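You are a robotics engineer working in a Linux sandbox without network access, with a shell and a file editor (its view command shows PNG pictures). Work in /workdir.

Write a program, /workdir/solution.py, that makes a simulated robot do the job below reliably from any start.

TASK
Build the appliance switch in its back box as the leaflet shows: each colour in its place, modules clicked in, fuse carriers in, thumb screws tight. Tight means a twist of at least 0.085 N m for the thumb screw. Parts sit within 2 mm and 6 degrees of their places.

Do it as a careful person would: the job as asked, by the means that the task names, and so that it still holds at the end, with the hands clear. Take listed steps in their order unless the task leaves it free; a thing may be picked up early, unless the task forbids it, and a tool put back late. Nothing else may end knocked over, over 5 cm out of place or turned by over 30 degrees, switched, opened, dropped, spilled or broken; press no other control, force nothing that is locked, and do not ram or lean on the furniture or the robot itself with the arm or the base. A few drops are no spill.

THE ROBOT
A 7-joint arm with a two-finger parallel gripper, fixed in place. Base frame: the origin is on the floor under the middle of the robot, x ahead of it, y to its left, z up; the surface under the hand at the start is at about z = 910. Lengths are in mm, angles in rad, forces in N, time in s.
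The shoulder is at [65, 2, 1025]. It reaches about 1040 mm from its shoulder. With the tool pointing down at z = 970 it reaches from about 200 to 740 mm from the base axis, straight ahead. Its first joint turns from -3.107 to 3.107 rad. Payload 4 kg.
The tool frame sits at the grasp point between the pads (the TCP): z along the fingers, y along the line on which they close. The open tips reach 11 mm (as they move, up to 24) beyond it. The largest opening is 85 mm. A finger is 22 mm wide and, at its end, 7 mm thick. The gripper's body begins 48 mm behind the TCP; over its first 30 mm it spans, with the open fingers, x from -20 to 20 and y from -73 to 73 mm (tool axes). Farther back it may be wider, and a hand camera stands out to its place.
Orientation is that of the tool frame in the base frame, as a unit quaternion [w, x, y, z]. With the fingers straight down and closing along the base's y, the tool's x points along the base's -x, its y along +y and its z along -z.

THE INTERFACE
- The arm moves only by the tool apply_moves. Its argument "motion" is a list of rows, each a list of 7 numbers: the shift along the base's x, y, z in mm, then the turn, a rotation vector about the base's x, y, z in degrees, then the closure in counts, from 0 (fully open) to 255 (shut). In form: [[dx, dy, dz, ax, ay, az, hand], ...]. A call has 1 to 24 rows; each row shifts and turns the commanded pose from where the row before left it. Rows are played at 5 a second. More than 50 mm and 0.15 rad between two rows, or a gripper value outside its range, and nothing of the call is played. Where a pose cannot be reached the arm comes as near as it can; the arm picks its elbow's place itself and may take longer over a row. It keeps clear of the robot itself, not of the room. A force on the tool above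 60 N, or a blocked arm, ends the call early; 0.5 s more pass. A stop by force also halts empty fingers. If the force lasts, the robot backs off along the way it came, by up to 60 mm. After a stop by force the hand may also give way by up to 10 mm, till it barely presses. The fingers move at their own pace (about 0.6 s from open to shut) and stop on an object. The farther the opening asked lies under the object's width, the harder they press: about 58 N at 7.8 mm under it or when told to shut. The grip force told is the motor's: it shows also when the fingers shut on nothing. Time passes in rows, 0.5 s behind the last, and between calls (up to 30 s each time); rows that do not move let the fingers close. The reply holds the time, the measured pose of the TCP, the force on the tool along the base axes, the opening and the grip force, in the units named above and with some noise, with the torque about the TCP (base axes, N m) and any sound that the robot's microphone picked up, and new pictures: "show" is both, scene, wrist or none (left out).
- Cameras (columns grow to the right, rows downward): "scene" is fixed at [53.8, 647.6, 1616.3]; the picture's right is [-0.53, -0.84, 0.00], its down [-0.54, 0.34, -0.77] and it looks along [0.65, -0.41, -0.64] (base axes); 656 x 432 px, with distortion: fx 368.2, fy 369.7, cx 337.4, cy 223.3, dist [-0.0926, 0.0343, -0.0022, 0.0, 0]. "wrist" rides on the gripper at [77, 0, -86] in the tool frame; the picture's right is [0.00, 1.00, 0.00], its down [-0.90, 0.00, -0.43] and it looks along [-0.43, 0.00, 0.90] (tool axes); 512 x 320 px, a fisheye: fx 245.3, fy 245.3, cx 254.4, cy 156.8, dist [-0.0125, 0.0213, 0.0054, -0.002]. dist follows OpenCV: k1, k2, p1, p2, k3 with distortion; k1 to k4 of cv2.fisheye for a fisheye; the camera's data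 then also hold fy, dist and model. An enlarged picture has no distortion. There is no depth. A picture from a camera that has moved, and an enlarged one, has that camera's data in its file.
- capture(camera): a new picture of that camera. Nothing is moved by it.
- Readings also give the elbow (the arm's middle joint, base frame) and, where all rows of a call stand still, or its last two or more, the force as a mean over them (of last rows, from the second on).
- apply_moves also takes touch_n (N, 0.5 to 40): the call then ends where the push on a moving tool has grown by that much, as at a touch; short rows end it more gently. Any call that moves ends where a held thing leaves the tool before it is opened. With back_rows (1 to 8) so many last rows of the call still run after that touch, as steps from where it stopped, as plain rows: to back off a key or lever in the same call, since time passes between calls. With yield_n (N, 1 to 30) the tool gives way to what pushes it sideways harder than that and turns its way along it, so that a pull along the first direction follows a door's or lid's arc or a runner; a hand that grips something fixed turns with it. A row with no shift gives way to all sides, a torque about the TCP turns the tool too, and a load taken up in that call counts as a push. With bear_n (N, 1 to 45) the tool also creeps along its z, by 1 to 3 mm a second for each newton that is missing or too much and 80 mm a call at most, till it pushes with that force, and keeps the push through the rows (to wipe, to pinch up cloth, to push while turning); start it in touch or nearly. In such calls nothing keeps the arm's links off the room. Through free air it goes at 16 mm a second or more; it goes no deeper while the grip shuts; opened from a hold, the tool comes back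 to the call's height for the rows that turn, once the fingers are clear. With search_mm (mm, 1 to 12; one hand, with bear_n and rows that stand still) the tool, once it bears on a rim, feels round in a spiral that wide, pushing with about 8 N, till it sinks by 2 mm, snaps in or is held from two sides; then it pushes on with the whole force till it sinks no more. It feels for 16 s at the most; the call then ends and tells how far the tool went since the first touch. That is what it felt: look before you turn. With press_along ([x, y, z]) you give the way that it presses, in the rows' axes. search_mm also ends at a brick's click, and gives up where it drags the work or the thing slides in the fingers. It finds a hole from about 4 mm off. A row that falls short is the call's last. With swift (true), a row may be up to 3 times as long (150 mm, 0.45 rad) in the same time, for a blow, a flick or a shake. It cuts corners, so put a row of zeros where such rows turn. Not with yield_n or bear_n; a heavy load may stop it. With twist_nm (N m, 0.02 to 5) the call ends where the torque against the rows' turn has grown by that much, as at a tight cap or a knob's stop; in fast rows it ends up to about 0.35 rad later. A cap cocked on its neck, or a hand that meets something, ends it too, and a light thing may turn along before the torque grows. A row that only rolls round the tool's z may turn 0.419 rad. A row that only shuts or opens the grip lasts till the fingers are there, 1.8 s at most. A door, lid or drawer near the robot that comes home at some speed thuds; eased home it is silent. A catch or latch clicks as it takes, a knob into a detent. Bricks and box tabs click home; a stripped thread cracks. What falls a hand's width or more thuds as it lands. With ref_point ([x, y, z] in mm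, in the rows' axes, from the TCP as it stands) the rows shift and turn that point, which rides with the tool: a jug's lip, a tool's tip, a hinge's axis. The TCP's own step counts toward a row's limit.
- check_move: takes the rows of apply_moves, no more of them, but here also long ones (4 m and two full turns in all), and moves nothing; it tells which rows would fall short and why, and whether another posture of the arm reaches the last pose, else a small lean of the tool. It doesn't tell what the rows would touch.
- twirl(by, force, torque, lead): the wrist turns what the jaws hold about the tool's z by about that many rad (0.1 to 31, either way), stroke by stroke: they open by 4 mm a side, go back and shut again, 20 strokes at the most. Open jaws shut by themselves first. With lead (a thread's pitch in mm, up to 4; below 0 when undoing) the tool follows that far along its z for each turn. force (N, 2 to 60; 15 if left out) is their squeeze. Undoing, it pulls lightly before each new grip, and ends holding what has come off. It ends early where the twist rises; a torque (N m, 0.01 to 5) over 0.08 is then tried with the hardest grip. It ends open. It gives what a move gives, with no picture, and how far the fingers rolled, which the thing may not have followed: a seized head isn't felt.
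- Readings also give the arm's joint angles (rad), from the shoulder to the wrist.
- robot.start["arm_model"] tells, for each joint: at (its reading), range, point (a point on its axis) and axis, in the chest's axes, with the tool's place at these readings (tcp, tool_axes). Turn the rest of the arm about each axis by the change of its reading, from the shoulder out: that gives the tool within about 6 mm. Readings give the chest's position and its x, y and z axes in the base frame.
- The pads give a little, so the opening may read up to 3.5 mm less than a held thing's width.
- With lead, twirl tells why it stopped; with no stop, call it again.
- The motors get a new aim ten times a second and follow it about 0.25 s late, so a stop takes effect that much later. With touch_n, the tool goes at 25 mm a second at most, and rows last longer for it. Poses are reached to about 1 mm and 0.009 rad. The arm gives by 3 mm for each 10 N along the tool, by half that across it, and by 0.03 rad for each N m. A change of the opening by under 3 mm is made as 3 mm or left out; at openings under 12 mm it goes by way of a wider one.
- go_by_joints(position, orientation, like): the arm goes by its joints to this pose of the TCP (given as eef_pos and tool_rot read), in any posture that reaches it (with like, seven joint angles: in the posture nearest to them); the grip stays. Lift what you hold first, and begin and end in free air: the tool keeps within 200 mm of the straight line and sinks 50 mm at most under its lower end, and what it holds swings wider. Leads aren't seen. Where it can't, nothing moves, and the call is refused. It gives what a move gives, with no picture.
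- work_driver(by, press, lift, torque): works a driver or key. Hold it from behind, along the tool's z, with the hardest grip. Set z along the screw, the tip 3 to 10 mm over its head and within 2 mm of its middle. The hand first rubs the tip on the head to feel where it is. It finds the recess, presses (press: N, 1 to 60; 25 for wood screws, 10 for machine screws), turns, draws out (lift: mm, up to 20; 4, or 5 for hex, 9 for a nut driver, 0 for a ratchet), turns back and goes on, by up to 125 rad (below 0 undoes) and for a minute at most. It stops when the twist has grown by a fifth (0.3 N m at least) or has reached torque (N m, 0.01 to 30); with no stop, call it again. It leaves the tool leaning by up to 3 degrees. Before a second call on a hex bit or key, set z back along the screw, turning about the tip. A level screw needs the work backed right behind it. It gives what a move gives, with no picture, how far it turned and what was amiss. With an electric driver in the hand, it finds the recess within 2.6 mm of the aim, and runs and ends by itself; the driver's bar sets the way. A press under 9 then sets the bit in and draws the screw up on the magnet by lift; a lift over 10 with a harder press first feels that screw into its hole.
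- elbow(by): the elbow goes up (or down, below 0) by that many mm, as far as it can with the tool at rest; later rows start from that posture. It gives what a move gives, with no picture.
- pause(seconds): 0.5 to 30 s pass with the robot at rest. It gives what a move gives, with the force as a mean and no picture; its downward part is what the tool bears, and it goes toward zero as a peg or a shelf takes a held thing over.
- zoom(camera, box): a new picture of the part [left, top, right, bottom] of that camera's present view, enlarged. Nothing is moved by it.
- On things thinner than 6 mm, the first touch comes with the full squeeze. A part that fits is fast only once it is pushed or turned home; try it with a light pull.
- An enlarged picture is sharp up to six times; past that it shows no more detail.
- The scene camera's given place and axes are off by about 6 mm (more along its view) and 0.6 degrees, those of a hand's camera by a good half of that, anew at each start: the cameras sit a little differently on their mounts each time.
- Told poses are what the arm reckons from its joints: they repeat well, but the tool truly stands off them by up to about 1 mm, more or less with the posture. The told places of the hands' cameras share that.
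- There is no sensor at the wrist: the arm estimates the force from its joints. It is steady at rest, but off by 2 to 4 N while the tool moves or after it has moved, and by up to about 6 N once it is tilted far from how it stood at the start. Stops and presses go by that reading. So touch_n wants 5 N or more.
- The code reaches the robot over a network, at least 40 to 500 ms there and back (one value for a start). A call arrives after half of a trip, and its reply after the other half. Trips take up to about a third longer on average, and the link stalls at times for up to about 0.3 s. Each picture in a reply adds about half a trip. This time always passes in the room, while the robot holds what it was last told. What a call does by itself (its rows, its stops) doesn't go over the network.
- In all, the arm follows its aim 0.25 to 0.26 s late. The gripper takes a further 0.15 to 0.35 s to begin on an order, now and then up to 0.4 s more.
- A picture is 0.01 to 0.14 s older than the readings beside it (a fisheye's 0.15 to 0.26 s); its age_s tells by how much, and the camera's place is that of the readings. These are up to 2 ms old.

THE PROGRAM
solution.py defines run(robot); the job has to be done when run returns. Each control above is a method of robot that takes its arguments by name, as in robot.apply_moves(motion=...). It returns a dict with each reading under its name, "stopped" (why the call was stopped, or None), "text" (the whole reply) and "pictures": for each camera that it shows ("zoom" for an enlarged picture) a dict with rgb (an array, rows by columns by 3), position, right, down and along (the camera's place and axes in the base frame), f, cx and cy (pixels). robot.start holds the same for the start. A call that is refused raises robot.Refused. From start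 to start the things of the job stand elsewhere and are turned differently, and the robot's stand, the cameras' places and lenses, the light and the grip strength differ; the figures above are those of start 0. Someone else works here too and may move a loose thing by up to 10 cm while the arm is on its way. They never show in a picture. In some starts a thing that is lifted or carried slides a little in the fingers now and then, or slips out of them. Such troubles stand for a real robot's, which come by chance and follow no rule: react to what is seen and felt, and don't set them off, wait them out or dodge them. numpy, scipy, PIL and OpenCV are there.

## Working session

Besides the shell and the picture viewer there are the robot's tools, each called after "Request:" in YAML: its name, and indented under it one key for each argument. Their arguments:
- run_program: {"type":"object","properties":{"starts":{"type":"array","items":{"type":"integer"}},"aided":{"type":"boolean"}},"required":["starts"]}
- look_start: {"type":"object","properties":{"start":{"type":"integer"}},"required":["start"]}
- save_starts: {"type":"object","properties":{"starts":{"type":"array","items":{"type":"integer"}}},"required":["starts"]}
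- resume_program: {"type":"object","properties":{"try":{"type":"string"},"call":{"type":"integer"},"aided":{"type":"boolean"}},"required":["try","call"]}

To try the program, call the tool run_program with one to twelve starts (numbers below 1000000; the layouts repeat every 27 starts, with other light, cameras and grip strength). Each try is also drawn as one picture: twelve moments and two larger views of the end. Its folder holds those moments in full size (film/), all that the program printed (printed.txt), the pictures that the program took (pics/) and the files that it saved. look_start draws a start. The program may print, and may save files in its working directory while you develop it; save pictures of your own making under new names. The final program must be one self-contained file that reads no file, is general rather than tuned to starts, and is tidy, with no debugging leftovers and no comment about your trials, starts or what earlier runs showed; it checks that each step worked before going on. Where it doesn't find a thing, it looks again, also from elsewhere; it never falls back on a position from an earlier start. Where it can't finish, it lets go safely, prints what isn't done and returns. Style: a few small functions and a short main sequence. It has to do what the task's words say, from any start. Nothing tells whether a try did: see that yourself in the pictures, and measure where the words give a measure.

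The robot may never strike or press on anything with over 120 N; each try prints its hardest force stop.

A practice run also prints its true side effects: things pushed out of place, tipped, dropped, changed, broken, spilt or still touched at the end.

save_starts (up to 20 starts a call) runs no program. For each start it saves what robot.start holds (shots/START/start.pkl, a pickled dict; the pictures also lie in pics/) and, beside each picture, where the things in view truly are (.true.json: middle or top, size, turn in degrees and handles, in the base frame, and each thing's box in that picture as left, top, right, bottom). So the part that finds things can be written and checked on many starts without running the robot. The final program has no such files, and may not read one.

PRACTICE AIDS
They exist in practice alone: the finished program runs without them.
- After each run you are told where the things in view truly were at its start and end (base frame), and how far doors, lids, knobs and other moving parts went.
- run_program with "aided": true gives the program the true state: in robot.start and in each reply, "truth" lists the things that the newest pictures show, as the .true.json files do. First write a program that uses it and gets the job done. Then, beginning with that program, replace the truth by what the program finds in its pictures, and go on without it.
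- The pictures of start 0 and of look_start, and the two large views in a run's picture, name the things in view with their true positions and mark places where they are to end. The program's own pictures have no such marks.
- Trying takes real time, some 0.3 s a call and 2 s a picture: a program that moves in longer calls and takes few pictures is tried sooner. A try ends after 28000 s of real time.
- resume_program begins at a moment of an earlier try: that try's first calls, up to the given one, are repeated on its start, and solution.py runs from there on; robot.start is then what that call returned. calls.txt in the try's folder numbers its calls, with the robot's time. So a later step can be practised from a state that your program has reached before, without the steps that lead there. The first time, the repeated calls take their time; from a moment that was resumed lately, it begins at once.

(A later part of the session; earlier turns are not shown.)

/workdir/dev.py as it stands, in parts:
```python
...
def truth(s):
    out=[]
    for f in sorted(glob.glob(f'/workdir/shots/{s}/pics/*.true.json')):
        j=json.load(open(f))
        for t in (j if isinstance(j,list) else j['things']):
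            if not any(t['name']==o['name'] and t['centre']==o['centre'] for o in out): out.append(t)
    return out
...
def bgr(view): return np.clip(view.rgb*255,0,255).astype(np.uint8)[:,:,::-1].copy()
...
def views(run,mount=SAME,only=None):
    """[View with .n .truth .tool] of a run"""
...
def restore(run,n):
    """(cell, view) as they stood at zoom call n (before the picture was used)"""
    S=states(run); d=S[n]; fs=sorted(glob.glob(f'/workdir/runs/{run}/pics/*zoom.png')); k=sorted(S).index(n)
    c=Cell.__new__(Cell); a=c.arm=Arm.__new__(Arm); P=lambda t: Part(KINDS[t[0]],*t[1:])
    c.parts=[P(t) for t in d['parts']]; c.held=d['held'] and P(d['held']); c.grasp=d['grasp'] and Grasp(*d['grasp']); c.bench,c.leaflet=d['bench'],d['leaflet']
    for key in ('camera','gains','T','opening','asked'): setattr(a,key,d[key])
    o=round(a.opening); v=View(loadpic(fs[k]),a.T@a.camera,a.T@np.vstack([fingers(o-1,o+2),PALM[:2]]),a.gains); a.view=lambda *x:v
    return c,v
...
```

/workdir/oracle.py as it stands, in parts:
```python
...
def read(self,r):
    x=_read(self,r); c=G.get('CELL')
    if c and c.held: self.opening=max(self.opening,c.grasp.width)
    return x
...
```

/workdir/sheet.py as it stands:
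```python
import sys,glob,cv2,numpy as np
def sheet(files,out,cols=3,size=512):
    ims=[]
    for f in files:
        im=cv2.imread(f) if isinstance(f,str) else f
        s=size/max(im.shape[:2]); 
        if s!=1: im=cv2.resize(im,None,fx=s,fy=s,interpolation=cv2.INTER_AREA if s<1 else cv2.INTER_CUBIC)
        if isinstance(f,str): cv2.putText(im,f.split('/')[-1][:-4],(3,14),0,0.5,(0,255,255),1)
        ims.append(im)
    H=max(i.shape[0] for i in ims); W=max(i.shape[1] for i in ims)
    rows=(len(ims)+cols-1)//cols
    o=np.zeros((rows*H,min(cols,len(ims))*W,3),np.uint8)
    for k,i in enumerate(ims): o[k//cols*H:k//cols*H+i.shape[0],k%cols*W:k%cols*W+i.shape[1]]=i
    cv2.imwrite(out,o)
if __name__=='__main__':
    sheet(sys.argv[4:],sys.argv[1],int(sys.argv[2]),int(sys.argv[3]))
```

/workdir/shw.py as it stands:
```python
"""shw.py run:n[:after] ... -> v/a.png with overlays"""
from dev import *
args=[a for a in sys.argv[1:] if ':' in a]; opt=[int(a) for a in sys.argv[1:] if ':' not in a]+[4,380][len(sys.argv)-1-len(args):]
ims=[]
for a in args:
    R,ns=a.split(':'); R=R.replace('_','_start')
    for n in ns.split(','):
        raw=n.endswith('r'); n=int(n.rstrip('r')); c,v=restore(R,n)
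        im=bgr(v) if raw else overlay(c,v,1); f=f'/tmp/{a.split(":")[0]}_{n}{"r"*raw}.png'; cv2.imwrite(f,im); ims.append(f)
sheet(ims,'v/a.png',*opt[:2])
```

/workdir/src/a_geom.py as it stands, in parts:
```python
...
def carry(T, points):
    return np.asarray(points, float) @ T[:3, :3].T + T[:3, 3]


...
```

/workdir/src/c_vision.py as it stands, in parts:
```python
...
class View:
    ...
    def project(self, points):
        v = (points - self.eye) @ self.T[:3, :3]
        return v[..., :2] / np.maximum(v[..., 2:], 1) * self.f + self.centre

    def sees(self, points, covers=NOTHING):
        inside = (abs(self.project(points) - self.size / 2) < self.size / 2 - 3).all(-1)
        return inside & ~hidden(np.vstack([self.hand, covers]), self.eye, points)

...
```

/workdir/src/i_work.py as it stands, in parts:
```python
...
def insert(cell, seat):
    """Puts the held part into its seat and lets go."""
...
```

```bash
cd /workdir && grep -nE "screw|TROUBLE|take" runs/017_start0/log.txt | grep -v "\]    \." | head -40 | cut -c1-170
```

```text
30:[21 42s]   new thumb screw [143.1 106.4   7. ] up [-0.  1.  0.] m 0.29 s 0.49  | thumb  err [94.4 31.8  0.4]
31:[21 42s]   new thumb screw [171.5  13.   12.6] up [-0.   0.9 -0.3] m 0.45 s 0.52  | thumb  err [1.  3.3 6. ]
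32:[21 42s]   new thumb screw [134.3 -24.8  12.7] up [ 0.   0.9 -0.3] m 0.41 s 0.43  | thumb  err [-36.8  40.5   6.1]
36:[23 50s]   seen thumb screw [143.2 109.6   6.9] up [ 0.  1. -0.] m 0.34 s 0.50  | thumb  err [97.6 31.6  0.4]
37:[23 50s]   seen thumb screw [176.7  12.4  12.6] up [-0.   0.9 -0.3] m 0.28 s 0.41  | thumb  err [ 0.5 -1.9  6. ]
38:[23 50s]   gone thumb screw [134.3 -24.8  12.7] up [ 0.   0.9 -0.3] m 0.27 s 0.29  | thumb  err [-36.8  40.5   6.1]
42:[25 53s]   gone thumb screw [143.2 109.6   6.9] up [ 0.  1. -0.] m 0.21 s 0.00  | thumb  err [97.6 31.6  0.4]
43:[25 53s]   gone thumb screw [176.7  12.4  12.6] up [-0.   0.9 -0.3] m 0.13 s 0.00  | thumb  err [ 0.5 -1.9  6. ]
44:[25 53s]   new thumb screw [178.7  11.    7. ] up [0. 1. 0.] m 0.39 s 0.55  | thumb  err [-0.9 -3.9  0.4]
48:[29 61s]   seen thumb screw [174.2  13.9   7. ] up [0. 1. 0.] m 0.44 s 0.51  | thumb  err [1.9 0.6 0.4]
49:[29 61s]   new thumb screw [147.2 109.7   7. ] up [ 0.  1. -0.] m 0.53 s 0.53  | thumb  err [97.7 27.6  0.4]
84:[41 81s]   seen thumb screw [145.4 106.9   7. ] up [ 0.  1. -0.] m 0.46 s 0.45  | thumb  err [94.9 29.4  0.4]
87:[43 85s]   seen thumb screw [174.3  12.9   7. ] up [0. 1. 0.] m 0.45 s 0.58  | thumb  err [1.  0.5 0.4]
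91:[45 90s]   seen thumb screw [146.7 104.8   7. ] up [ 0.  1. -0.] m 0.33 s 0.45  | thumb  err [92.8 28.1  0.4]
92:[45 90s] plan thumb screw [(0, 9, 1.2), (47, 9, 1.2)] 181
94:[47 94s]   seen thumb screw [145.6 106.3   6.9] up [ 0.  1. -0.] m 0.30 s 0.58  | thumb  err [94.4 29.2  0.4]
97:[49 100s] take thumb screw 14 left 5.72 [ 0.41  0.28 -5.7  -0.07 -0.01 -0.21]
104:[55 112s] put down thumb screw 2.22 [191.26 175.16   7.07  87.76  23.48  23.48]
105:[55 112s] TROUBLE the thumb screw slipped out of the fingers
111:[60 124s]   seen thumb screw [174.9  13.    7. ] up [0. 1. 0.] m 0.45 s 0.51  | thumb  err [ 1.1 -0.2  0.4]
112:[60 124s]   new thumb screw [196.9 162.7  17.5] up [-0.  0. -1.] m 0.61 s 0.53  | thumb  err [150.8 -22.   10.9]
114:[62 127s]   seen thumb screw [195.9 162.1  17.5] up [-0.  0. -1.] m 0.59 s 0.70  | thumb  err [150.1 -21.1  10.9]
118:[64 129s]   seen thumb screw [195.5 162.9  17.5] up [-0.  0. -1.] m 0.30 s 0.56  | thumb  err [151.  -20.6  10.9]
119:[64 129s] TROUBLE the grid frame is not where it was
123:[67 139s]   seen thumb screw [197.3 161.8  17.5] up [-0.  0. -1.] m 0.42 s 0.48  | thumb  err [149.8 -22.4  10.9]
125:[67 139s]   new thumb screw [116.3  24.7   7.1] up [0. 1. 0.] m 0.46 s 0.36  | thumb  err [12.7 58.5  0.5]
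127:[69 144s]   seen thumb screw [195.8 162.8  17.5] up [-0.  0. -1.] m 0.32 s 0.50  | thumb  err [150.9 -20.9  10.9]
130:[71 146s]   seen thumb screw [174.3  11.7   7. ] up [0. 1. 0.] m 0.43 s 0.49  | thumb  err [-0.2  0.5  0.4]
131:[71 146s]   gone thumb screw [116.3  24.7   7.1] up [0. 1. 0.] m 0.32 s 0.30  | thumb  err [12.7 58.5  0.5]
135:[73 151s]   seen thumb screw [174.6  13.    6.9] up [0. 1. 0.] m 0.47 s 0.52  | thumb  err [1.1 0.2 0.4]
136:[73 151s] plan thumb screw [(0, 8, 1.4), (22, 8, 1.3)] 57
138:[75 156s]   seen thumb screw [174.9  12.3   6.9] up [0. 1. 0.] m 0.36 s 0.52  | thumb  err [ 0.3 -0.1  0.3]
141:[77 160s] take thumb screw 14 left 5.47 [-0.12 -0.36 -5.46  0.25  0.32 -0.14]
145:[80 164s] TROUBLE the thumb screw could not be gripped
150:[83 169s]   seen thumb screw [178.8  14.    6.9] up [0. 1. 0.] m 0.49 s 0.52  | thumb  err [ 0.1 -0.   0.3]
153:[85 174s] take grid frame 61 left 0.85 [ 0.03 -0.32  0.79 -0.03  0.02  0.2 ]
175:[101 204s]   seen thumb screw [195.4 163.   17.5] up [-0.  0. -1.] m 0.33 s 0.59  | thumb  err [149.1 -16.5  10.9]
177:[101 204s] TROUBLE the grid frame is not where it was
180:[104 213s]   seen thumb screw [179.9  13.4   6.9] up [0. 1. 0.] m 0.52 s 0.48  | thumb  err [-0.5 -1.2  0.3]
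181:[104 213s]   seen thumb screw [196.4 162.5  17.4] up [-0.  0. -1.] m 0.63 s 0.52  | thumb  err [148.5 -17.5  10.9]
```

```bash
cd /workdir && awk -F'[][ ]' '$2>=47 && $2<=55' runs/017_start0/log.txt | grep "\]    \." | cut -c1-200; cat > /tmp/s3.py <<'E'
from dev import *
ims=[]
def crop(v,p,r=45):
    u=v.project(p); k=v.f/norm(p-v.eye)*r
    M=np.array([[240/k,0,240-u[0]*240/k],[0,240/k,240-u[1]*240/k]]); return cv2.warpAffine(bgr(v),M,(480,480),flags=cv2.INTER_CUBIC)
for n in (45,47):
    c,v=restore('017_start0',n); ims.append(crop(v,carry(c.bench,(146,106,8))))
c,v=restore('017_start0',75); ims.append(crop(v,carry(c.bench,(175,13,8))))
for s in (8,11):
    t=[t for t in truth(s) if 'screw' in t['name']][0]; print(t); p=np.array(t['centre'])
    V=views(f'015_start{s}'); V=[v for v in V if v.sees(p[None])[0]]; V.sort(key=lambda v:-v.f/norm(p-v.eye))
    ims+= [crop(v,p) for v in V[:2]]
ims+= [ims[0]*0]*(8-len(ims))
cv2.imwrite('v/a.png',np.vstack([np.hstack(ims[:4]),np.hstack(ims[4:8])]))
E
python3 - <<'E'
import sys; sys.path.insert(0,'/workdir'); exec(open('/tmp/s3.py').read())
E
```

```text
[48 97s]    . ('apply_moves', {}, 3) [593.8, -39.2, 976.1] F [0.1, -0.8, 1.2] op 27.1 q3 -0.08 
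[49 100s]    . ('apply_moves', {'touch_n': 7}, 3) [594.4, -39.2, 941.6] F [0.5, 0.4, 2.7] op 27.1 q3 -0.08 
[50 101s]    . ('apply_moves', {}, 1) [594.2, -39.0, 942.7] F [1.6, 0.1, 3.6] op 13.1 q3 -0.08 
[51 102s]    . ('apply_moves', {}, 5) [593.1, -39.2, 980.7] F [0.8, -0.4, -0.6] op 13.1 q3 -0.08 
[52 108s]    . ('apply_moves', {}, 24) [626.9, -104.0, 973.2] F [0.3, 0.7, -0.1] op 13.1 q3 0.63 
[53 109s]    . ('apply_moves', {}, 3) [628.4, -106.6, 972.9] F [-0.1, 0.0, -0.1] op 13.1 q3 0.65 
[54 110s]    . ('apply_moves', {'touch_n': 6}, 2) [628.4, -106.8, 960.2] F [0.3, 0.0, 1.5] op 3.7 q3 0.65 
[55 112s]    . ('apply_moves', {'touch_n': 9}, 2) [627.8, -106.5, 945.1] F [-0.4, 0.9, 1.7] op 5.3 q3 0.65 
{'name': 'thumb screw', 'centre': [660.0, -132.0, 922.0], 'size': [14.0, 14.0, 35.0], 'yaw': 74.0, 'tilt': 108, 'foot_top_z': [909.0, 935.0], 'box': [339, 308, 353, 314]}
{'name': 'thumb screw', 'centre': [727.0, -175.0, 919.0], 'size': [14.0, 14.0, 35.0], 'yaw': 61.0, 'tilt': 98, 'foot_top_z': [907.0, 931.0], 'box': [223, 233, 231, 240]}
```

View /workdir/v/a.png

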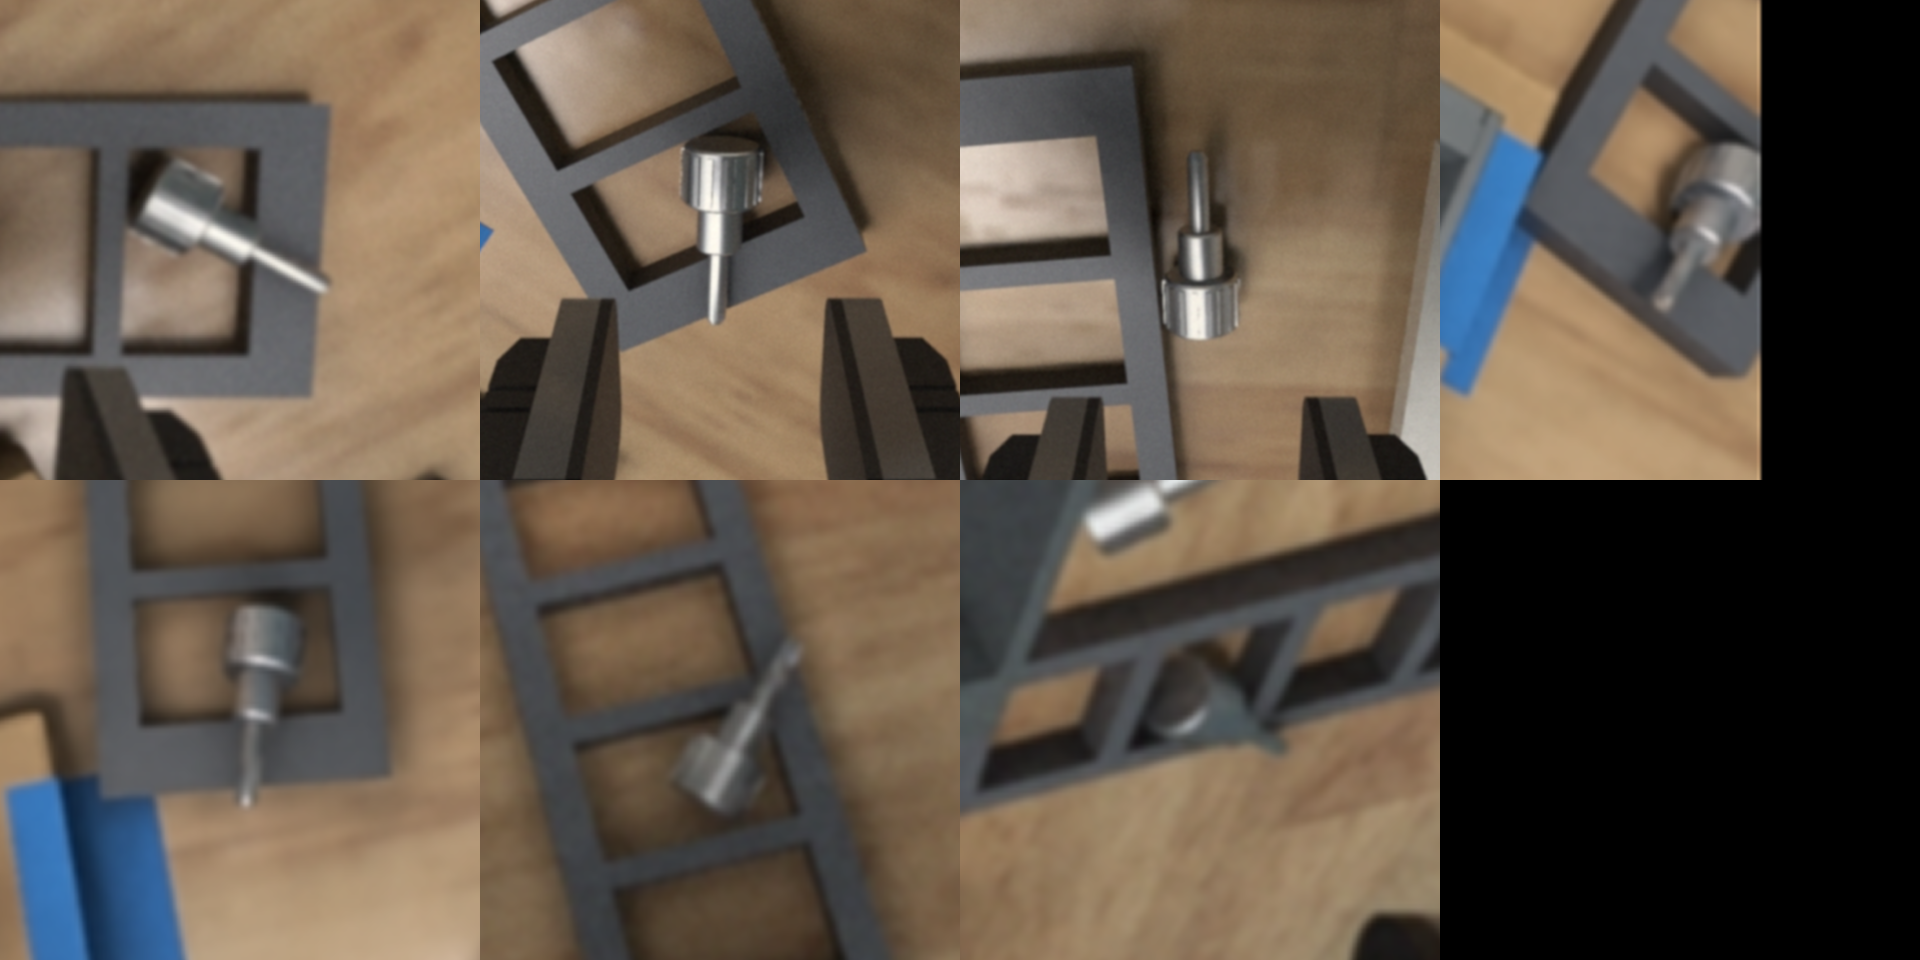

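```bash
cd /workdir && for r in 016_start2 017_start0 017_start3 017_start4 017_start6 017_start7 017_start10; do echo "== $r takes $(grep -c '\] take' runs/$r/log.txt)"; grep -E "TROUBLE" runs/$r/log.txt | cut -c1-90 | awk '{k=$0; sub(/^\[[^]]*\] /,"",k); if(!(k in c)){f[k]=$1" "$2; o[n++]=k}; c[k]++} END{for(i=0;i<n;i++) print f[o[i]], o[i], "x" c[o[i]]}'; grep "in hand" runs/$r/log.txt | python3 -c "
import sys,re
for l in sys.stdin:
    v=[float(x) for x in re.findall(r'-?\d+\.?\d*',l)]
    if max(abs(x) for x in v[2:5])>1.8 or max(abs(x) for x in v[5:8])>2.5: print('   ',l.strip())
"; done
```

```text
== 016_start2 takes 28
[68 143s] TROUBLE there is no free way x14
[246 469s] TROUBLE the move was stopped: stopped in row 5: the held thing left the tool; t x1
[251 481s] TROUBLE the yellow switch is not where it was x1
[293 563s] TROUBLE the yellow switch does not go in x1
    [283 547s] in hand [1.48 0.6  0.54 0.19 4.2  0.08] 0.47
== 017_start0 takes 24
[55 112s] TROUBLE the thumb screw slipped out of the fingers x1
[64 129s] TROUBLE the grid frame is not where it was x2
[80 164s] TROUBLE the thumb screw could not be gripped x1
[284 578s] TROUBLE the fuse module is not where it was x1
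[335 688s] TROUBLE the move was stopped: stopped in row 5: the held thing left the tool; t x1
[446 1089s] TROUBLE there is no way to take the thumb screw x10
    [231 468s] in hand [-0.29  0.01  3.91] [ 0.   -0.11 -0.05] 0.68
    [387 779s] in hand [0.07 0.07 3.62] [-0.14  4.85 -0.12] 0.77
    [428 870s] in hand [-3.74  0.19  0.14] [-0.08  1.3   0.08] 0.55
== 017_start3 takes 35
[408 901s] TROUBLE the face plate does not go home x1
    [449 981s] in hand [-0.27 -0.18  1.3 ] [ 0.01  5.35 -0.01] 0.64
== 017_start4 takes 26
[213 468s] TROUBLE the fuse module could not be gripped x1
[427 1122s] TROUBLE the thumb screw is not in its place x1
[448 1153s] TROUBLE no thumb screw was found x9
    [374 810s] in hand [ 1.22  0.04 -1.85] [-0.   5.3 -0. ] 0.65
== 017_start6 takes 25
[377 810s] TROUBLE the thumb screw is not in its place x1
[425 904s] TROUBLE the thumb screw has turned in the fingers x1
[453 956s] TROUBLE no thumb screw was found x3
[478 997s] TROUBLE the thumb screw is not where it was x5
    [425 904s] in hand [-1.39  0.    9.12] [ 0.   -0.21  0.  ] 0.36
== 017_start7 takes 1
[60 121s] TROUBLE no grid frame was found x10
== 017_start10 takes 2
[49 102s] TROUBLE the move was stopped: stopped in row 6: the held thing left the tool; th x1
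[90 185s] TROUBLE no grid frame was found x10
```

```bash
cd /workdir && awk -F'[][ ]' '$2>=240 && $2<=251' runs/016_start2/log.txt | cut -c1-260 | grep -v "  seen"; echo; awk -F'[][ ]' '$2>=329 && $2<=342' runs/017_start0/log.txt | cut -c1-260| grep -v "  seen"; echo;  awk -F'[][ ]' '$2>=44 && $2<=56' runs/017_start10/log.txt | cut -c1-260| grep -v "  seen"
```

```text
[240 460s]    . ('apply_moves', {}, 1) [472.7, 337.7, 966.9] F [-0.5, -1.5, 2.1] op 55.4 q3 -0.3 
[241 461s]    . ('apply_moves', {}, 1) [472.7, 337.4, 965.8] F [-0.9, -1.5, 1.3] op 55.4 q3 -0.3 
[242 462s]    . ('apply_moves', {}, 1) [471.6, 338.3, 967.0] F [-0.7, -1.1, 1.6] op 55.4 q3 -0.3 
[243 464s]    . ('apply_moves', {'touch_n': 7}, 2) [483.8, 317.2, 938.7] F [-2.0, -1.6, 2.3] op 55.4 q3 -0.29 
[243 464s] take yellow switch 42 left 1.41 [-0.29 -0.39  1.32  0.11 -0.09  0.  ]
[244 466s]    . ('apply_moves', {}, 1) [483.7, 317.5, 938.9] F [-2.1, -1.6, 2.3] op 41.9 q3 -0.29 
[245 468s]    . ('apply_moves', {}, 5) [483.9, 318.3, 985.4] F [-1.0, -2.6, 1.0] op 41.9 q3 -0.29 
[246 469s]    . ('apply_moves', {}, 24) [482.2, 318.7, 1010.2] F [-1.1, -1.1, 0.2] op 33.3 q3 -0.22 
[246 469s] TROUBLE the move was stopped: stopped in row 5: the held thing left the tool; the commanded pose is now the measured one
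[247 471s]    . ('apply_moves', {}, 4) [481.9, 318.7, 1060.5] F [-0.6, -2.5, 0.5] op 32.7 q3 -0.21 
[248 475s]    . ('apply_moves', {}, 15) [456.1, 304.2, 1139.0] F [0.6, -1.3, -0.1] op 85.1 q3 -0.21 
[249 475s]   new yellow switch [-170.2  -52.6   12.4] up [1.  0.  0.1] m 0.60 s 0.75 (0.9, 192) | yellow err [ 0.7 -0.3  0. ]
[249 475s] plan yellow switch [(0, 30, 1.5), (19, 30, 1.5), (19, 1, 1.2), (1, 1, 2.3)] 187
[250 481s]    . ('apply_moves', {}, 17) [435.4, 349.5, 984.2] F [-1.4, -1.6, 1.8] op 55.1 q3 -0.36 
[251 481s]   gone yellow switch [-170.2  -52.6   12.4] up [1.  0.  0.1] m -0.51 s 0.00 (0.9, 192) | yellow err [-58.3  36.7   0. ]
[251 481s] TROUBLE the yellow switch is not where it was

[330 675s]    . ('apply_moves', {}, 3) [381.4, 280.8, 970.8] F [-0.2, -0.6, 0.9] op 55.7 q3 0.13 
[331 677s]    . ('apply_moves', {'touch_n': 7}, 2) [406.7, 280.3, 939.9] F [-0.6, -0.5, 1.1] op 55.7 q3 0.17 
[331 677s] take fuse module 42 left 0.21 [-0.17  0.12 -0.02 -0.02  0.18 -0.21]
[332 679s]    . ('apply_moves', {}, 1) [406.6, 280.5, 939.6] F [-0.6, -0.9, 1.1] op 42.1 q3 0.17 
[333 681s]    . ('apply_moves', {}, 5) [406.1, 280.2, 984.9] F [0.1, -0.7, -0.2] op 42.1 q3 0.12 
[334 686s]    . ('apply_moves', {}, 24) [538.7, 275.4, 975.4] F [0.9, -1.0, -0.1] op 42.1 q3 0.75 
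[335 688s]    . ('apply_moves', {}, 8) [565.1, 274.5, 973.6] F [-1.4, -0.9, 1.3] op 30.8 q3 0.88 
[335 688s] TROUBLE the move was stopped: stopped in row 5: the held thing left the tool; the commanded pose is now the measured one
[336 689s]    . ('apply_moves', {}, 6) [565.1, 274.6, 1050.9] F [-0.1, -0.7, 0.4] op 33.6 q3 0.89 
[337 692s]    . ('go_by_joints', {}, 0) [565.1, 274.9, 1050.8] F [-0.7, -0.7, 0.7] op 33.6 q3 0.03 
[338 696s]    . ('apply_moves', {}, 14) [612.8, 262.3, 1137.5] F [0.1, -0.5, -0.3] op 85.1 q3 -0.49 
[339 696s]   gone fuse carrier [-225.1   31.2   11.3] up [-0.  0.  1.] m 0.24 s 0.00  | fuse c err [ 2.   0.9 -0.3]
[339 696s]   new fuse module [-148.    64.5   18. ] up [0. 0. 1.] m 0.43 s 0.73 (0.0, 192) | fuse m err [ 0.3 -0.2  0.4]
[340 700s]    . ('apply_moves', {}, 5) [574.0, 387.6, 1117.8] F [-0.1, 1.0, 0.0] op 85.1 q3 -0.49 
[342 702s]    . ('apply_moves', {}, 6) [420.0, 413.1, 1137.3] F [0.3, -0.7, 0.4] op 85.1 q3 -0.7 

[45 95s]    . ('apply_moves', {}, 3) [549.8, 281.6, 970.3] F [0.2, 0.0, 0.3] op 73.9 q3 -0.52 
[46 97s]    . ('apply_moves', {'touch_n': 7}, 2) [550.0, 282.1, 930.8] F [-0.1, -0.8, -0.1] op 73.9 q3 -0.51 
[46 97s] take grid frame 61 left 0.42 [-0.03 -0.42 -0.04 -0.05  0.06  0.01]
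[47 99s]    . ('apply_moves', {}, 1) [550.0, 282.2, 931.3] F [0.0, 0.0, -0.3] op 60.9 q3 -0.51 
[48 100s]    . ('apply_moves', {}, 5) [550.4, 282.5, 976.7] F [-0.7, -0.3, -1.2] op 60.9 q3 -0.52 
[49 102s]    . ('apply_moves', {}, 16) [497.0, 296.4, 1010.9] F [0.4, -0.8, -0.7] op 52.5 q3 -0.42 
[49 102s] TROUBLE the move was stopped: stopped in row 6: the held thing left the tool; the commanded pose is now the measured one
[50 103s]    . ('apply_moves', {}, 2) [497.0, 296.8, 1037.9] F [0.2, -1.3, -0.8] op 52.5 q3 -0.43 
[51 108s]    . ('apply_moves', {}, 19) [557.9, 297.8, 1135.3] F [-0.4, 0.2, -0.2] op 85.3 q3 -0.29 
[52 108s]   new grid frame [131.   85.1   3.8] up [-0.  0.  1.] m 0.38 s 0.81  | grid f err [ 0.  -0.7  0.7]
[53 111s]    . ('apply_moves', {}, 6) [447.8, 404.4, 1135.2] F [-0.3, -0.7, -0.1] op 85.3 q3 -0.39 
[54 111s]   new thumb screw [ -7.  118.4   7. ] up [-0.  1.  0.] m 0.56 s 0.57  | thumb  err [-110.2  155.3    0.9]
[54 111s]   new thumb screw [132.6 137.3   7. ] up [0. 1. 0.] m 0.40 s 0.41  | thumb  err [ 2.  70.3  0.9]
[55 114s]    . ('apply_moves', {}, 6) [342.4, 514.2, 1135.3] F [-0.4, 0.4, -1.2] op 85.3 q3 -0.48 
```

```bash
cd /workdir && for r in 017_start3 017_start4 017_start6 017_start0; do grep -E "stands" runs/$r/log.txt | cut -c1-100 | head -12; done | awk '{print}' | head -48
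```

```text
[63 143s] stands grid frame [-0.86 -0.04 -0.08 -0.19  0.14 -0.13] 0.9
[90 198s] stands grid frame [-0.19 -0.07  0.14 -0.15 -0.32  0.05] 0.85
[130 292s] stands red switch [-0.16  1.23  0.02 -0.29 -0.16 -0.01] 0.84
[172 389s] stands blue switch [-0.06  0.99  0.01 -0.19 -0.09 -0.05] 0.81
[203 463s] stands green switch [-0.03  1.05  0.04 -0.6  -0.12  0.04] 0.84
[242 544s] stands yellow switch [-0.13  1.22  0.04 -0.14 -0.15 -0.22] 0.83
[283 635s] stands fuse module [ 0.04  1.39 -0.   -0.16  0.06  0.04] 0.88
[322 719s] stands fuse module [-0.1   1.3   0.14 -0.11 -0.16  0.04] 0.89
[350 782s] stands fuse module [ 0.07  1.33  0.25 -0.16  0.08  0.  ] 0.83
[390 868s] stands fuse module [-0.29  1.25 -0.08 -0.15 -0.06 -0.04] 0.9
[404 892s] stands face plate [ 0.43 -0.1  11.21 -0.15 -0.14 -0.28] 0.76
[425 927s] stands face plate [ 0.71  0.47  7.84 -0.13 -6.45 -0.31] 0.72
[62 129s] stands grid frame [-0.81  0.18  0.26 -0.25  0.21  0.  ] 0.89
[78 160s] stands grid frame [ 0.2   0.19 -0.17 -0.39 -0.49  0.23] 0.86
[107 224s] stands red switch [ 0.12  1.68  0.05 -0.2   0.03 -0.04] 0.79
[136 291s] stands blue switch [ 0.02  1.43 -0.06 -0.12  0.32 -0.08] 0.75
[176 379s] stands green switch [ 0.12  1.6   0.23 -0.58 -0.13 -0.02] 0.8
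[206 450s] stands yellow switch [-0.21  1.62 -0.06 -0.2   0.32 -0.05] 0.77
[251 544s] stands fuse module [-0.34  1.68  0.38 -0.21  0.22  0.02] 0.83
[280 610s] stands fuse module [-0.01  1.57 -0.01 -0.16  0.24 -0.05] 0.81
[310 675s] stands fuse module [-0.01  1.71  0.62 -0.16  0.29  0.  ] 0.81
[339 741s] stands fuse module [-0.06  1.68  0.37 -0.21  0.16  0.02] 0.79
[353 764s] stands face plate [ 0.65  1.45 -0.11 -0.28 -0.35  0.25] 0.88
[383 835s] stands thumb screw [ 0.43  2.48 -0.11 -1.27  0.61  0.02] 0.6
[63 130s] stands grid frame [ 0.54  0.47 -0.09 -0.22  0.02 -0.  ] 0.89
[89 178s] stands grid frame [-0.47 -0.1  -0.16 -0.19  0.48 -0.1 ] 0.83
[118 242s] stands red switch [-0.04  1.25  0.07 -0.29  0.11  0.09] 0.83
[149 313s] stands blue switch [ 0.18  1.68 -0.12 -0.3   0.05  0.08] 0.81
[178 374s] stands green switch [-0.31  1.13 -0.41 -0.48  0.1   0.19] 0.82
[217 471s] stands yellow switch [-0.05  1.34  0.   -0.19  0.12 -0.04] 0.82
[246 535s] stands fuse module [ 0.07  1.38  0.17 -0.32 -0.09  0.08] 0.85
[273 589s] stands fuse module [ 0.14  1.15 -0.18 -0.11  0.    0.09] 0.86
[301 649s] stands fuse module [-0.01  1.38 -0.17 -0.13 -0.08  0.32] 0.84
[330 714s] stands fuse module [ 0.02  0.95 -0.39 -0.32 -0.12  0.04] 0.81
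[344 736s] stands face plate [ 1.04  1.01 -0.24 -0.23  0.28  0.04] 0.8
[373 800s] stands thumb screw [-0.37  0.    0.62 -0.18  0.07  0.02] 0.27
[99 199s] stands grid frame [-0.09 -0.34 -0.58 -0.36  0.01 -0.02] 0.84
[122 242s] stands grid frame [ 0.57 -0.45 -0.43 -0.59  0.09 -0.01] 0.8
[153 302s] stands red switch [ 0.11  1.29  0.21 -0.15  0.05 -0.14] 0.74
[182 363s] stands blue switch [ 0.21  1.25  0.13 -0.1  -0.44  0.12] 0.79
[211 425s] stands green switch [ 0.08  1.41  0.3  -0.49 -0.39 -0.03] 0.75
[240 484s] stands yellow switch [ 0.15  1.49  0.43 -0.25 -0.44  0.05] 0.75
[270 544s] stands fuse module [ 0.07  1.58  0.24  0.02  0.37 -0.08] 0.83
[316 643s] stands fuse module [ 0.05  1.46  0.03 -0.09 -0.17  0.11] 0.88
[362 738s] stands fuse module [ 0.    1.48  0.37  0.02  0.44 -0.28] 0.79
[379 766s] stands fuse module [ 0.24  1.29  0.17 -0.22 -0.3   0.18] 0.84
[393 787s] stands face plate [ 0.06  1.07 -0.55 -0.23 -0.26  0.04] 0.9
[434 879s] stands thumb screw [-0.66 -0.14  1.81  0.37  0.13  0.02] 0.66
```

```bash
cd /workdir && grep -E "in hand|host|pushed|stands" runs/017_start4/log.txt | cut -c1-100 | head -26;  python3 shw.py 017_4:62,78,107,136,339,353 3 640
```

```text
[54 115s] in hand [ 0.04 -0.06  0.04] [ 0.04  0.02 -0.29] 0.84
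[54 115s] host [-0.15  0.41  0.16  0.02 -0.    0.03] 0.68
[57 122s] pushed -0.39 [ 0.63 -0.31  0.39  0.16  0.23 -0.17] False
[62 129s] stands grid frame [-0.81  0.18  0.26 -0.25  0.21  0.  ] 0.89
[70 147s] in hand [ 0.15 -0.03  0.15] [-0.08  0.23  0.05] 0.91
[70 147s] host [ 0.19  0.22  0.33 -0.06 -0.02  0.  ] 0.72
[73 154s] pushed -0.63 [ 0.34 -0.72  0.63  0.17  0.63 -0.1 ] False
[78 160s] stands grid frame [ 0.2   0.19 -0.17 -0.39 -0.49  0.23] 0.86
[98 207s] in hand [-0.37 -0.01  0.53] [ 0.07  0.06 -0.01] 0.7
[98 207s] host [-0.41  0.1   0.15 -0.    0.    0.03] 0.86
[102 216s] pushed -1.47 [ 0.29 -1.18  1.46  0.96 -0.83 -0.09] True
[107 224s] stands red switch [ 0.12  1.68  0.05 -0.2   0.03 -0.04] 0.79
[127 274s] in hand [-0.34 -0.01  0.43] [ 0.02 -0.2  -0.08] 0.76
[127 274s] host [-0.37  0.86  0.36 -0.    0.03  0.01] 0.83
[131 283s] pushed -1.11 [ 0.18 -0.57  1.11  0.6  -0.42 -0.02] True
[136 291s] stands blue switch [ 0.02  1.43 -0.06 -0.12  0.32 -0.08] 0.75
[167 362s] in hand [-0.24 -0.05  0.62] [ 0.1   0.18 -0.07] 0.74
[167 362s] host [-0.24  0.13  0.31 -0.    0.01  0.1 ] 0.87
[171 370s] pushed -1.37 [ 0.36 -1.37  1.37  0.99 -0.7  -0.08] True
[176 379s] stands green switch [ 0.12  1.6   0.23 -0.58 -0.13 -0.02] 0.8
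[197 432s] in hand [-0.09 -0.02  0.15] [ 0.06  0.3  -0.06] 0.7
[197 432s] host [ 0.01  0.72  0.33 -0.    0.02  0.03] 0.88
[201 441s] pushed -0.69 [ 0.39 -0.71  0.69  0.95 -0.74 -0.07] True
[206 450s] stands yellow switch [-0.21  1.62 -0.06 -0.2   0.32 -0.05] 0.77
[242 526s] in hand [ 0.02  0.01 -0.04] [ 0.03  0.08 -0.03] 0.82
[242 526s] host [ 0.12  1.08  0.06 -0.   -0.01  0.07] 0.75
```

View /workdir/v/a.png

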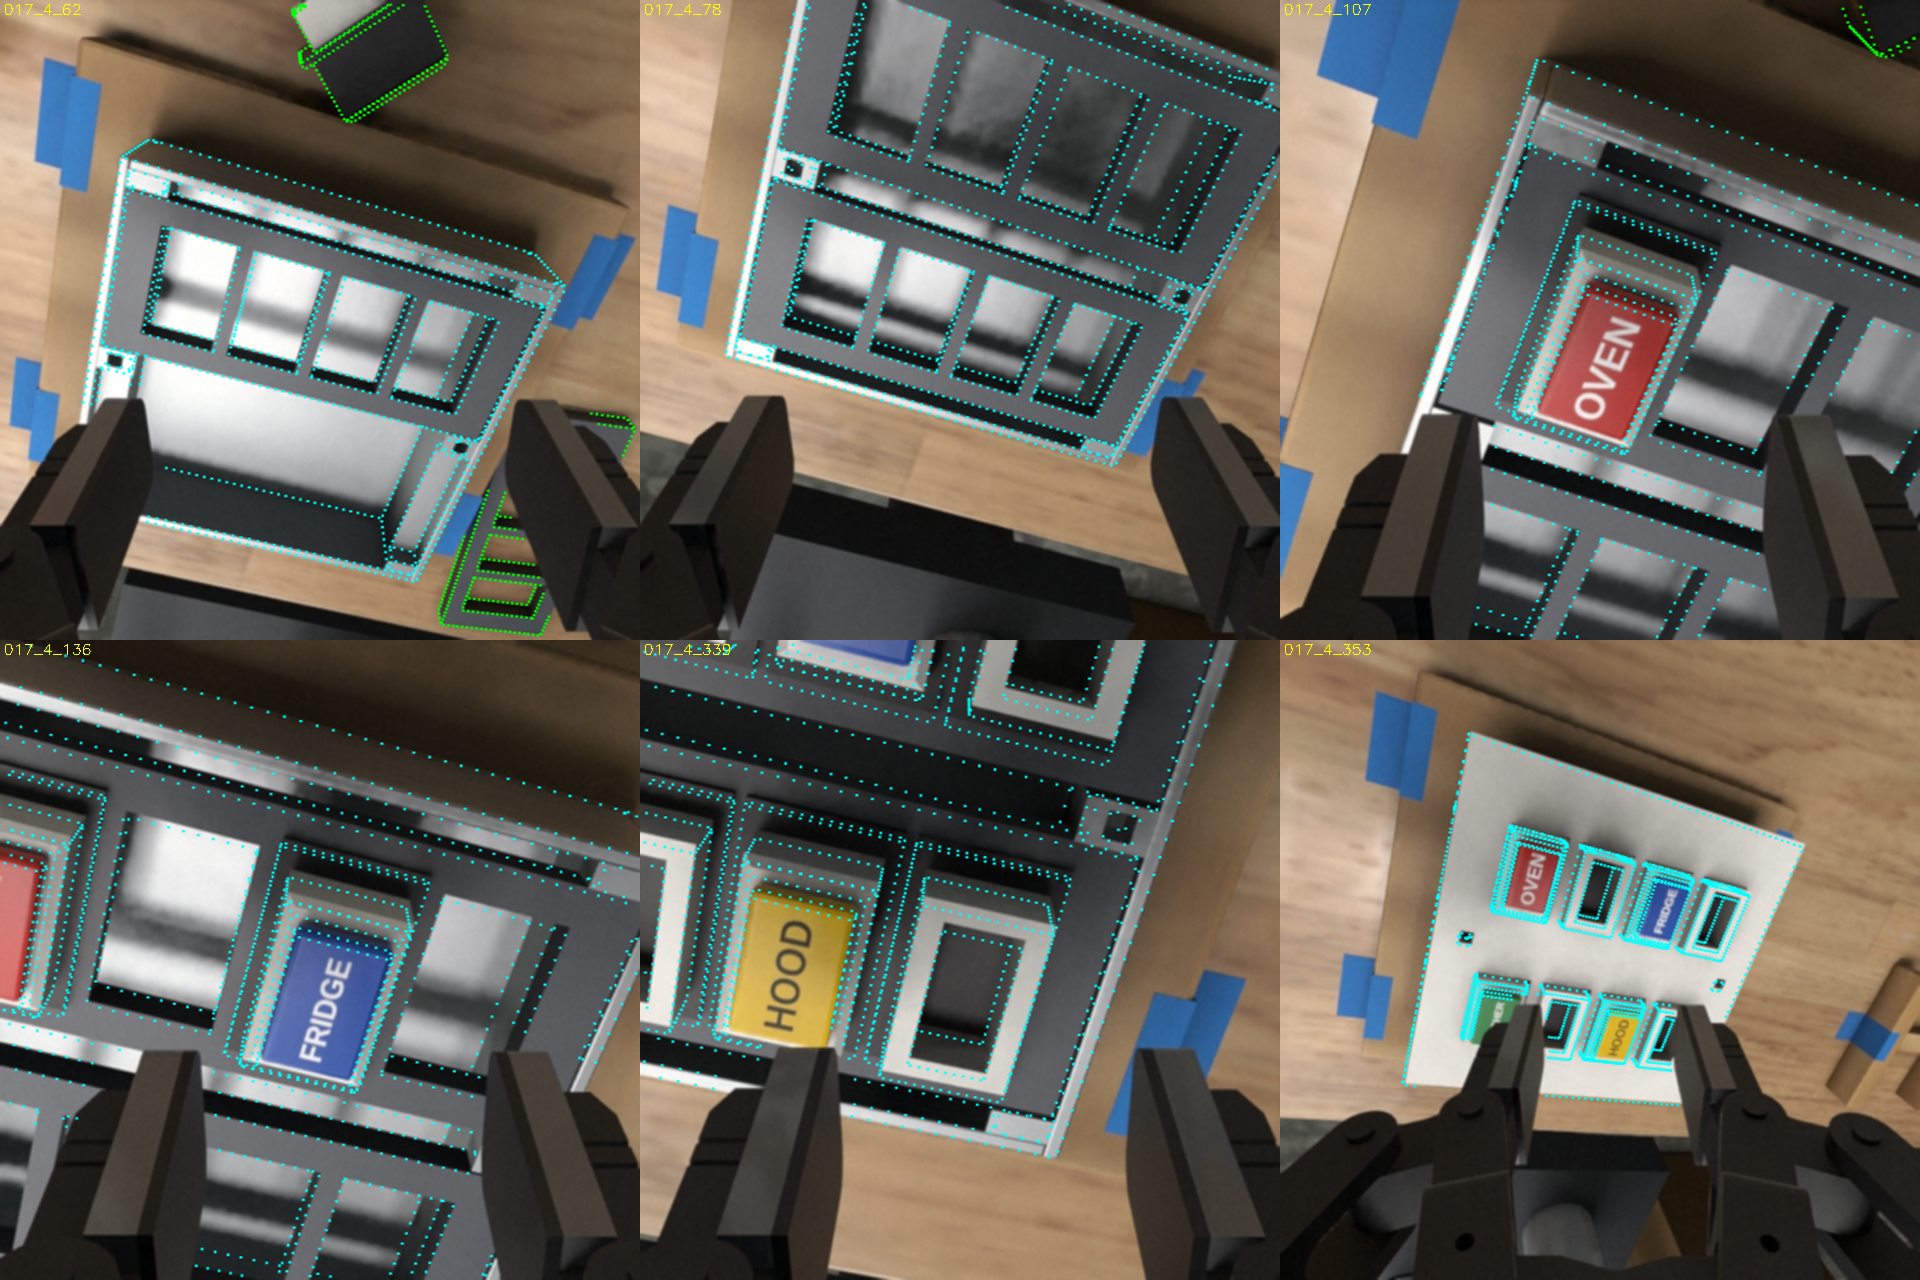

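```bash
cd /workdir && awk -F'[][ ]' '($2>=99 && $2<=105) || ($2>=168 && $2<=173)' runs/017_start4/log.txt | grep "\]    \." | cut -c1-220; grep -nE "carrier" runs/017_start3/log.txt | grep -E "seen" | tail -14 | cut -c1-130; python3 shw.py 017_3:521r,525r,537r,541r,554r,558r,570r,574r 4 480
```

```text
[99 209s]    . ('apply_moves', {}, 1) [558.0, 190.9, 1022.6] F [-1.0, -0.4, 0.5] op 32.1 q3 0.2 
[100 211s]    . ('apply_moves', {'touch_n': 6}, 2) [558.4, 190.9, 1000.0] F [0.0, -0.8, -3.1] op 32.1 q3 0.2 
[101 212s]    . ('apply_moves', {'bear_n': 12, 'press_along': [0, 0, -1]}, 5) [559.0, 190.7, 996.3] F [-1.8, -0.1, 9.7] op 32.1 q3 0.2 
[102 216s]    . ('apply_moves', {'bear_n': 40, 'press_along': [0, 0, -1]}, 12) [559.2, 191.1, 987.6] F [-8.9, -3.3, 39.0] op 32.1 q3 0.2 heard: snap
[103 217s]    . ('apply_moves', {'bear_n': 2, 'press_along': [0, 0, -1]}, 5) [559.2, 191.2, 987.6] F [-0.1, 0.2, 3.1] op 32.1 q3 0.2 
[104 219s]    . ('apply_moves', {}, 1) [558.7, 190.5, 985.7] F [-1.5, -0.7, -0.2] op 38.1 q3 0.2 
[105 220s]    . ('apply_moves', {}, 4) [558.1, 190.0, 1045.1] F [-1.2, -0.6, -0.4] op 38.1 q3 0.21 
[168 363s]    . ('apply_moves', {}, 1) [494.9, 192.0, 1021.7] F [0.2, -0.7, 0.5] op 32.1 q3 0.41 
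[169 365s]    . ('apply_moves', {'touch_n': 6}, 2) [496.2, 191.1, 1000.0] F [1.5, -2.4, -3.4] op 32.1 q3 0.41 
[170 367s]    . ('apply_moves', {'bear_n': 12, 'press_along': [0, 0, -1]}, 5) [496.9, 191.2, 995.3] F [-3.4, -4.1, 10.1] op 32.1 q3 0.41 
[171 370s]    . ('apply_moves', {'bear_n': 40, 'press_along': [0, 0, -1]}, 12) [497.4, 191.1, 987.0] F [-8.0, -5.4, 39.7] op 32.1 q3 0.4 heard: snap
[172 372s]    . ('apply_moves', {'bear_n': 2, 'press_along': [0, 0, -1]}, 5) [497.4, 191.2, 987.1] F [2.5, -2.2, 2.1] op 32.1 q3 0.4 
[173 373s]    . ('apply_moves', {}, 1) [496.0, 191.2, 986.1] F [-0.2, 0.0, 1.0] op 36.7 q3 0.4 
574:[411 904s]   seen fuse carrier [-184.   140.4   11.3] up [-0.  0.  1.] m 0.70 s 0.75  | fuse c err [-0.6  0.1 -0.9]
576:[411 904s]   seen fuse carrier [-189.2  -53.6   11.6] up [-0.  0.  1.] m 0.73 s 0.73  | fuse c err [-0.9  0.1 -0.6]
580:[413 908s]   seen fuse carrier [-183.7  140.7   11.2] up [-0.  0.  1.] m 0.72 s 0.72  | fuse c err [-0.6 -0.3 -1. ]
581:[413 908s]   seen fuse carrier [-189.2  -53.4   11.4] up [-0. -0.  1.] m 0.74 s 0.69  | fuse c err [-0.8 -0.  -0.8]
582:[413 908s]   seen fuse carrier [-236.9  -27.8   11.6] up [0. 0. 1.] m 0.73 s 0.74  | fuse c err [ 0.  -0.4 -0.6]
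584:[415 911s]   seen fuse carrier [-188.9  -53.1   11.4] up [-0.  0.  1.] m 0.77 s 0.79  | fuse c err [-0.9 -0.4 -0.8]
585:[415 911s]   seen fuse carrier [-237.   -27.8   11.5] up [0. 0. 1.] m 0.77 s 0.63  | fuse c err [ 0.1 -0.4 -0.7]
588:[419 917s]   seen fuse carrier [-184.1  139.9   11. ] up [-0.  0.  1.] m 0.74 s 0.68  | fuse c err [-0.9  0.6 -1.2]
590:[421 920s]   seen fuse carrier [-184.3  141.1   10.9] up [-0.  0.  1.] m 0.75 s 0.71  | fuse c err [ 0.1 -0.1 -1.3]
705:[508 1465s]   seen fuse carrier [ 63.3 104.1  11.8] up [0. 0. 1.] m 0.66 s 0.91  | fuse c err [-1.3 -0.8 -0.4]
719:[519 1490s]   seen fuse carrier [-220.3   40.    11.9] up [-0. -0.  1.] m 0.70 s 0.82  | fuse c err [-0.8 -0.1 -0.3]
740:[535 1522s]   seen fuse carrier [-189.3  -53.2   11.4] up [-0. -0.  1.] m 0.76 s 0.79  | fuse c err [-0.6 -0.1 -0.8]
763:[552 1552s]   seen fuse carrier [-237.1  -27.9   11.5] up [-0.  0.  1.] m 0.71 s 0.79  | fuse c err [ 0.1 -0.2 -0.7]
784:[568 1582s]   seen fuse carrier [-184.5  140.8   11.1] up [-0.  0.  1.] m 0.64 s 0.90  | fuse c err [ 0.   0.2 -1.2]Traceback (most recent call last):
  File "/workdir/shw.py", line 8, in <module>
    raw=n.endswith('r'); n=int(n.rstrip('r')); c,v=restore(R,n)
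                                                   ~~~~~~~^^^^^
  File "/workdir/dev.py", line 99, in restore
    S=states(run); d=S[n]; fs=sorted(glob.glob(f'/workdir/runs/{run}/pics/*zoom.png')); k=sorted(S).index(n)
                     ~^^^
KeyError: 521
```

```bash
cd /workdir && python3 shw.py 017_3:508r,519r,525r,535r,541r,552r,568r,574r 4 480
```

```text
(no output)
```

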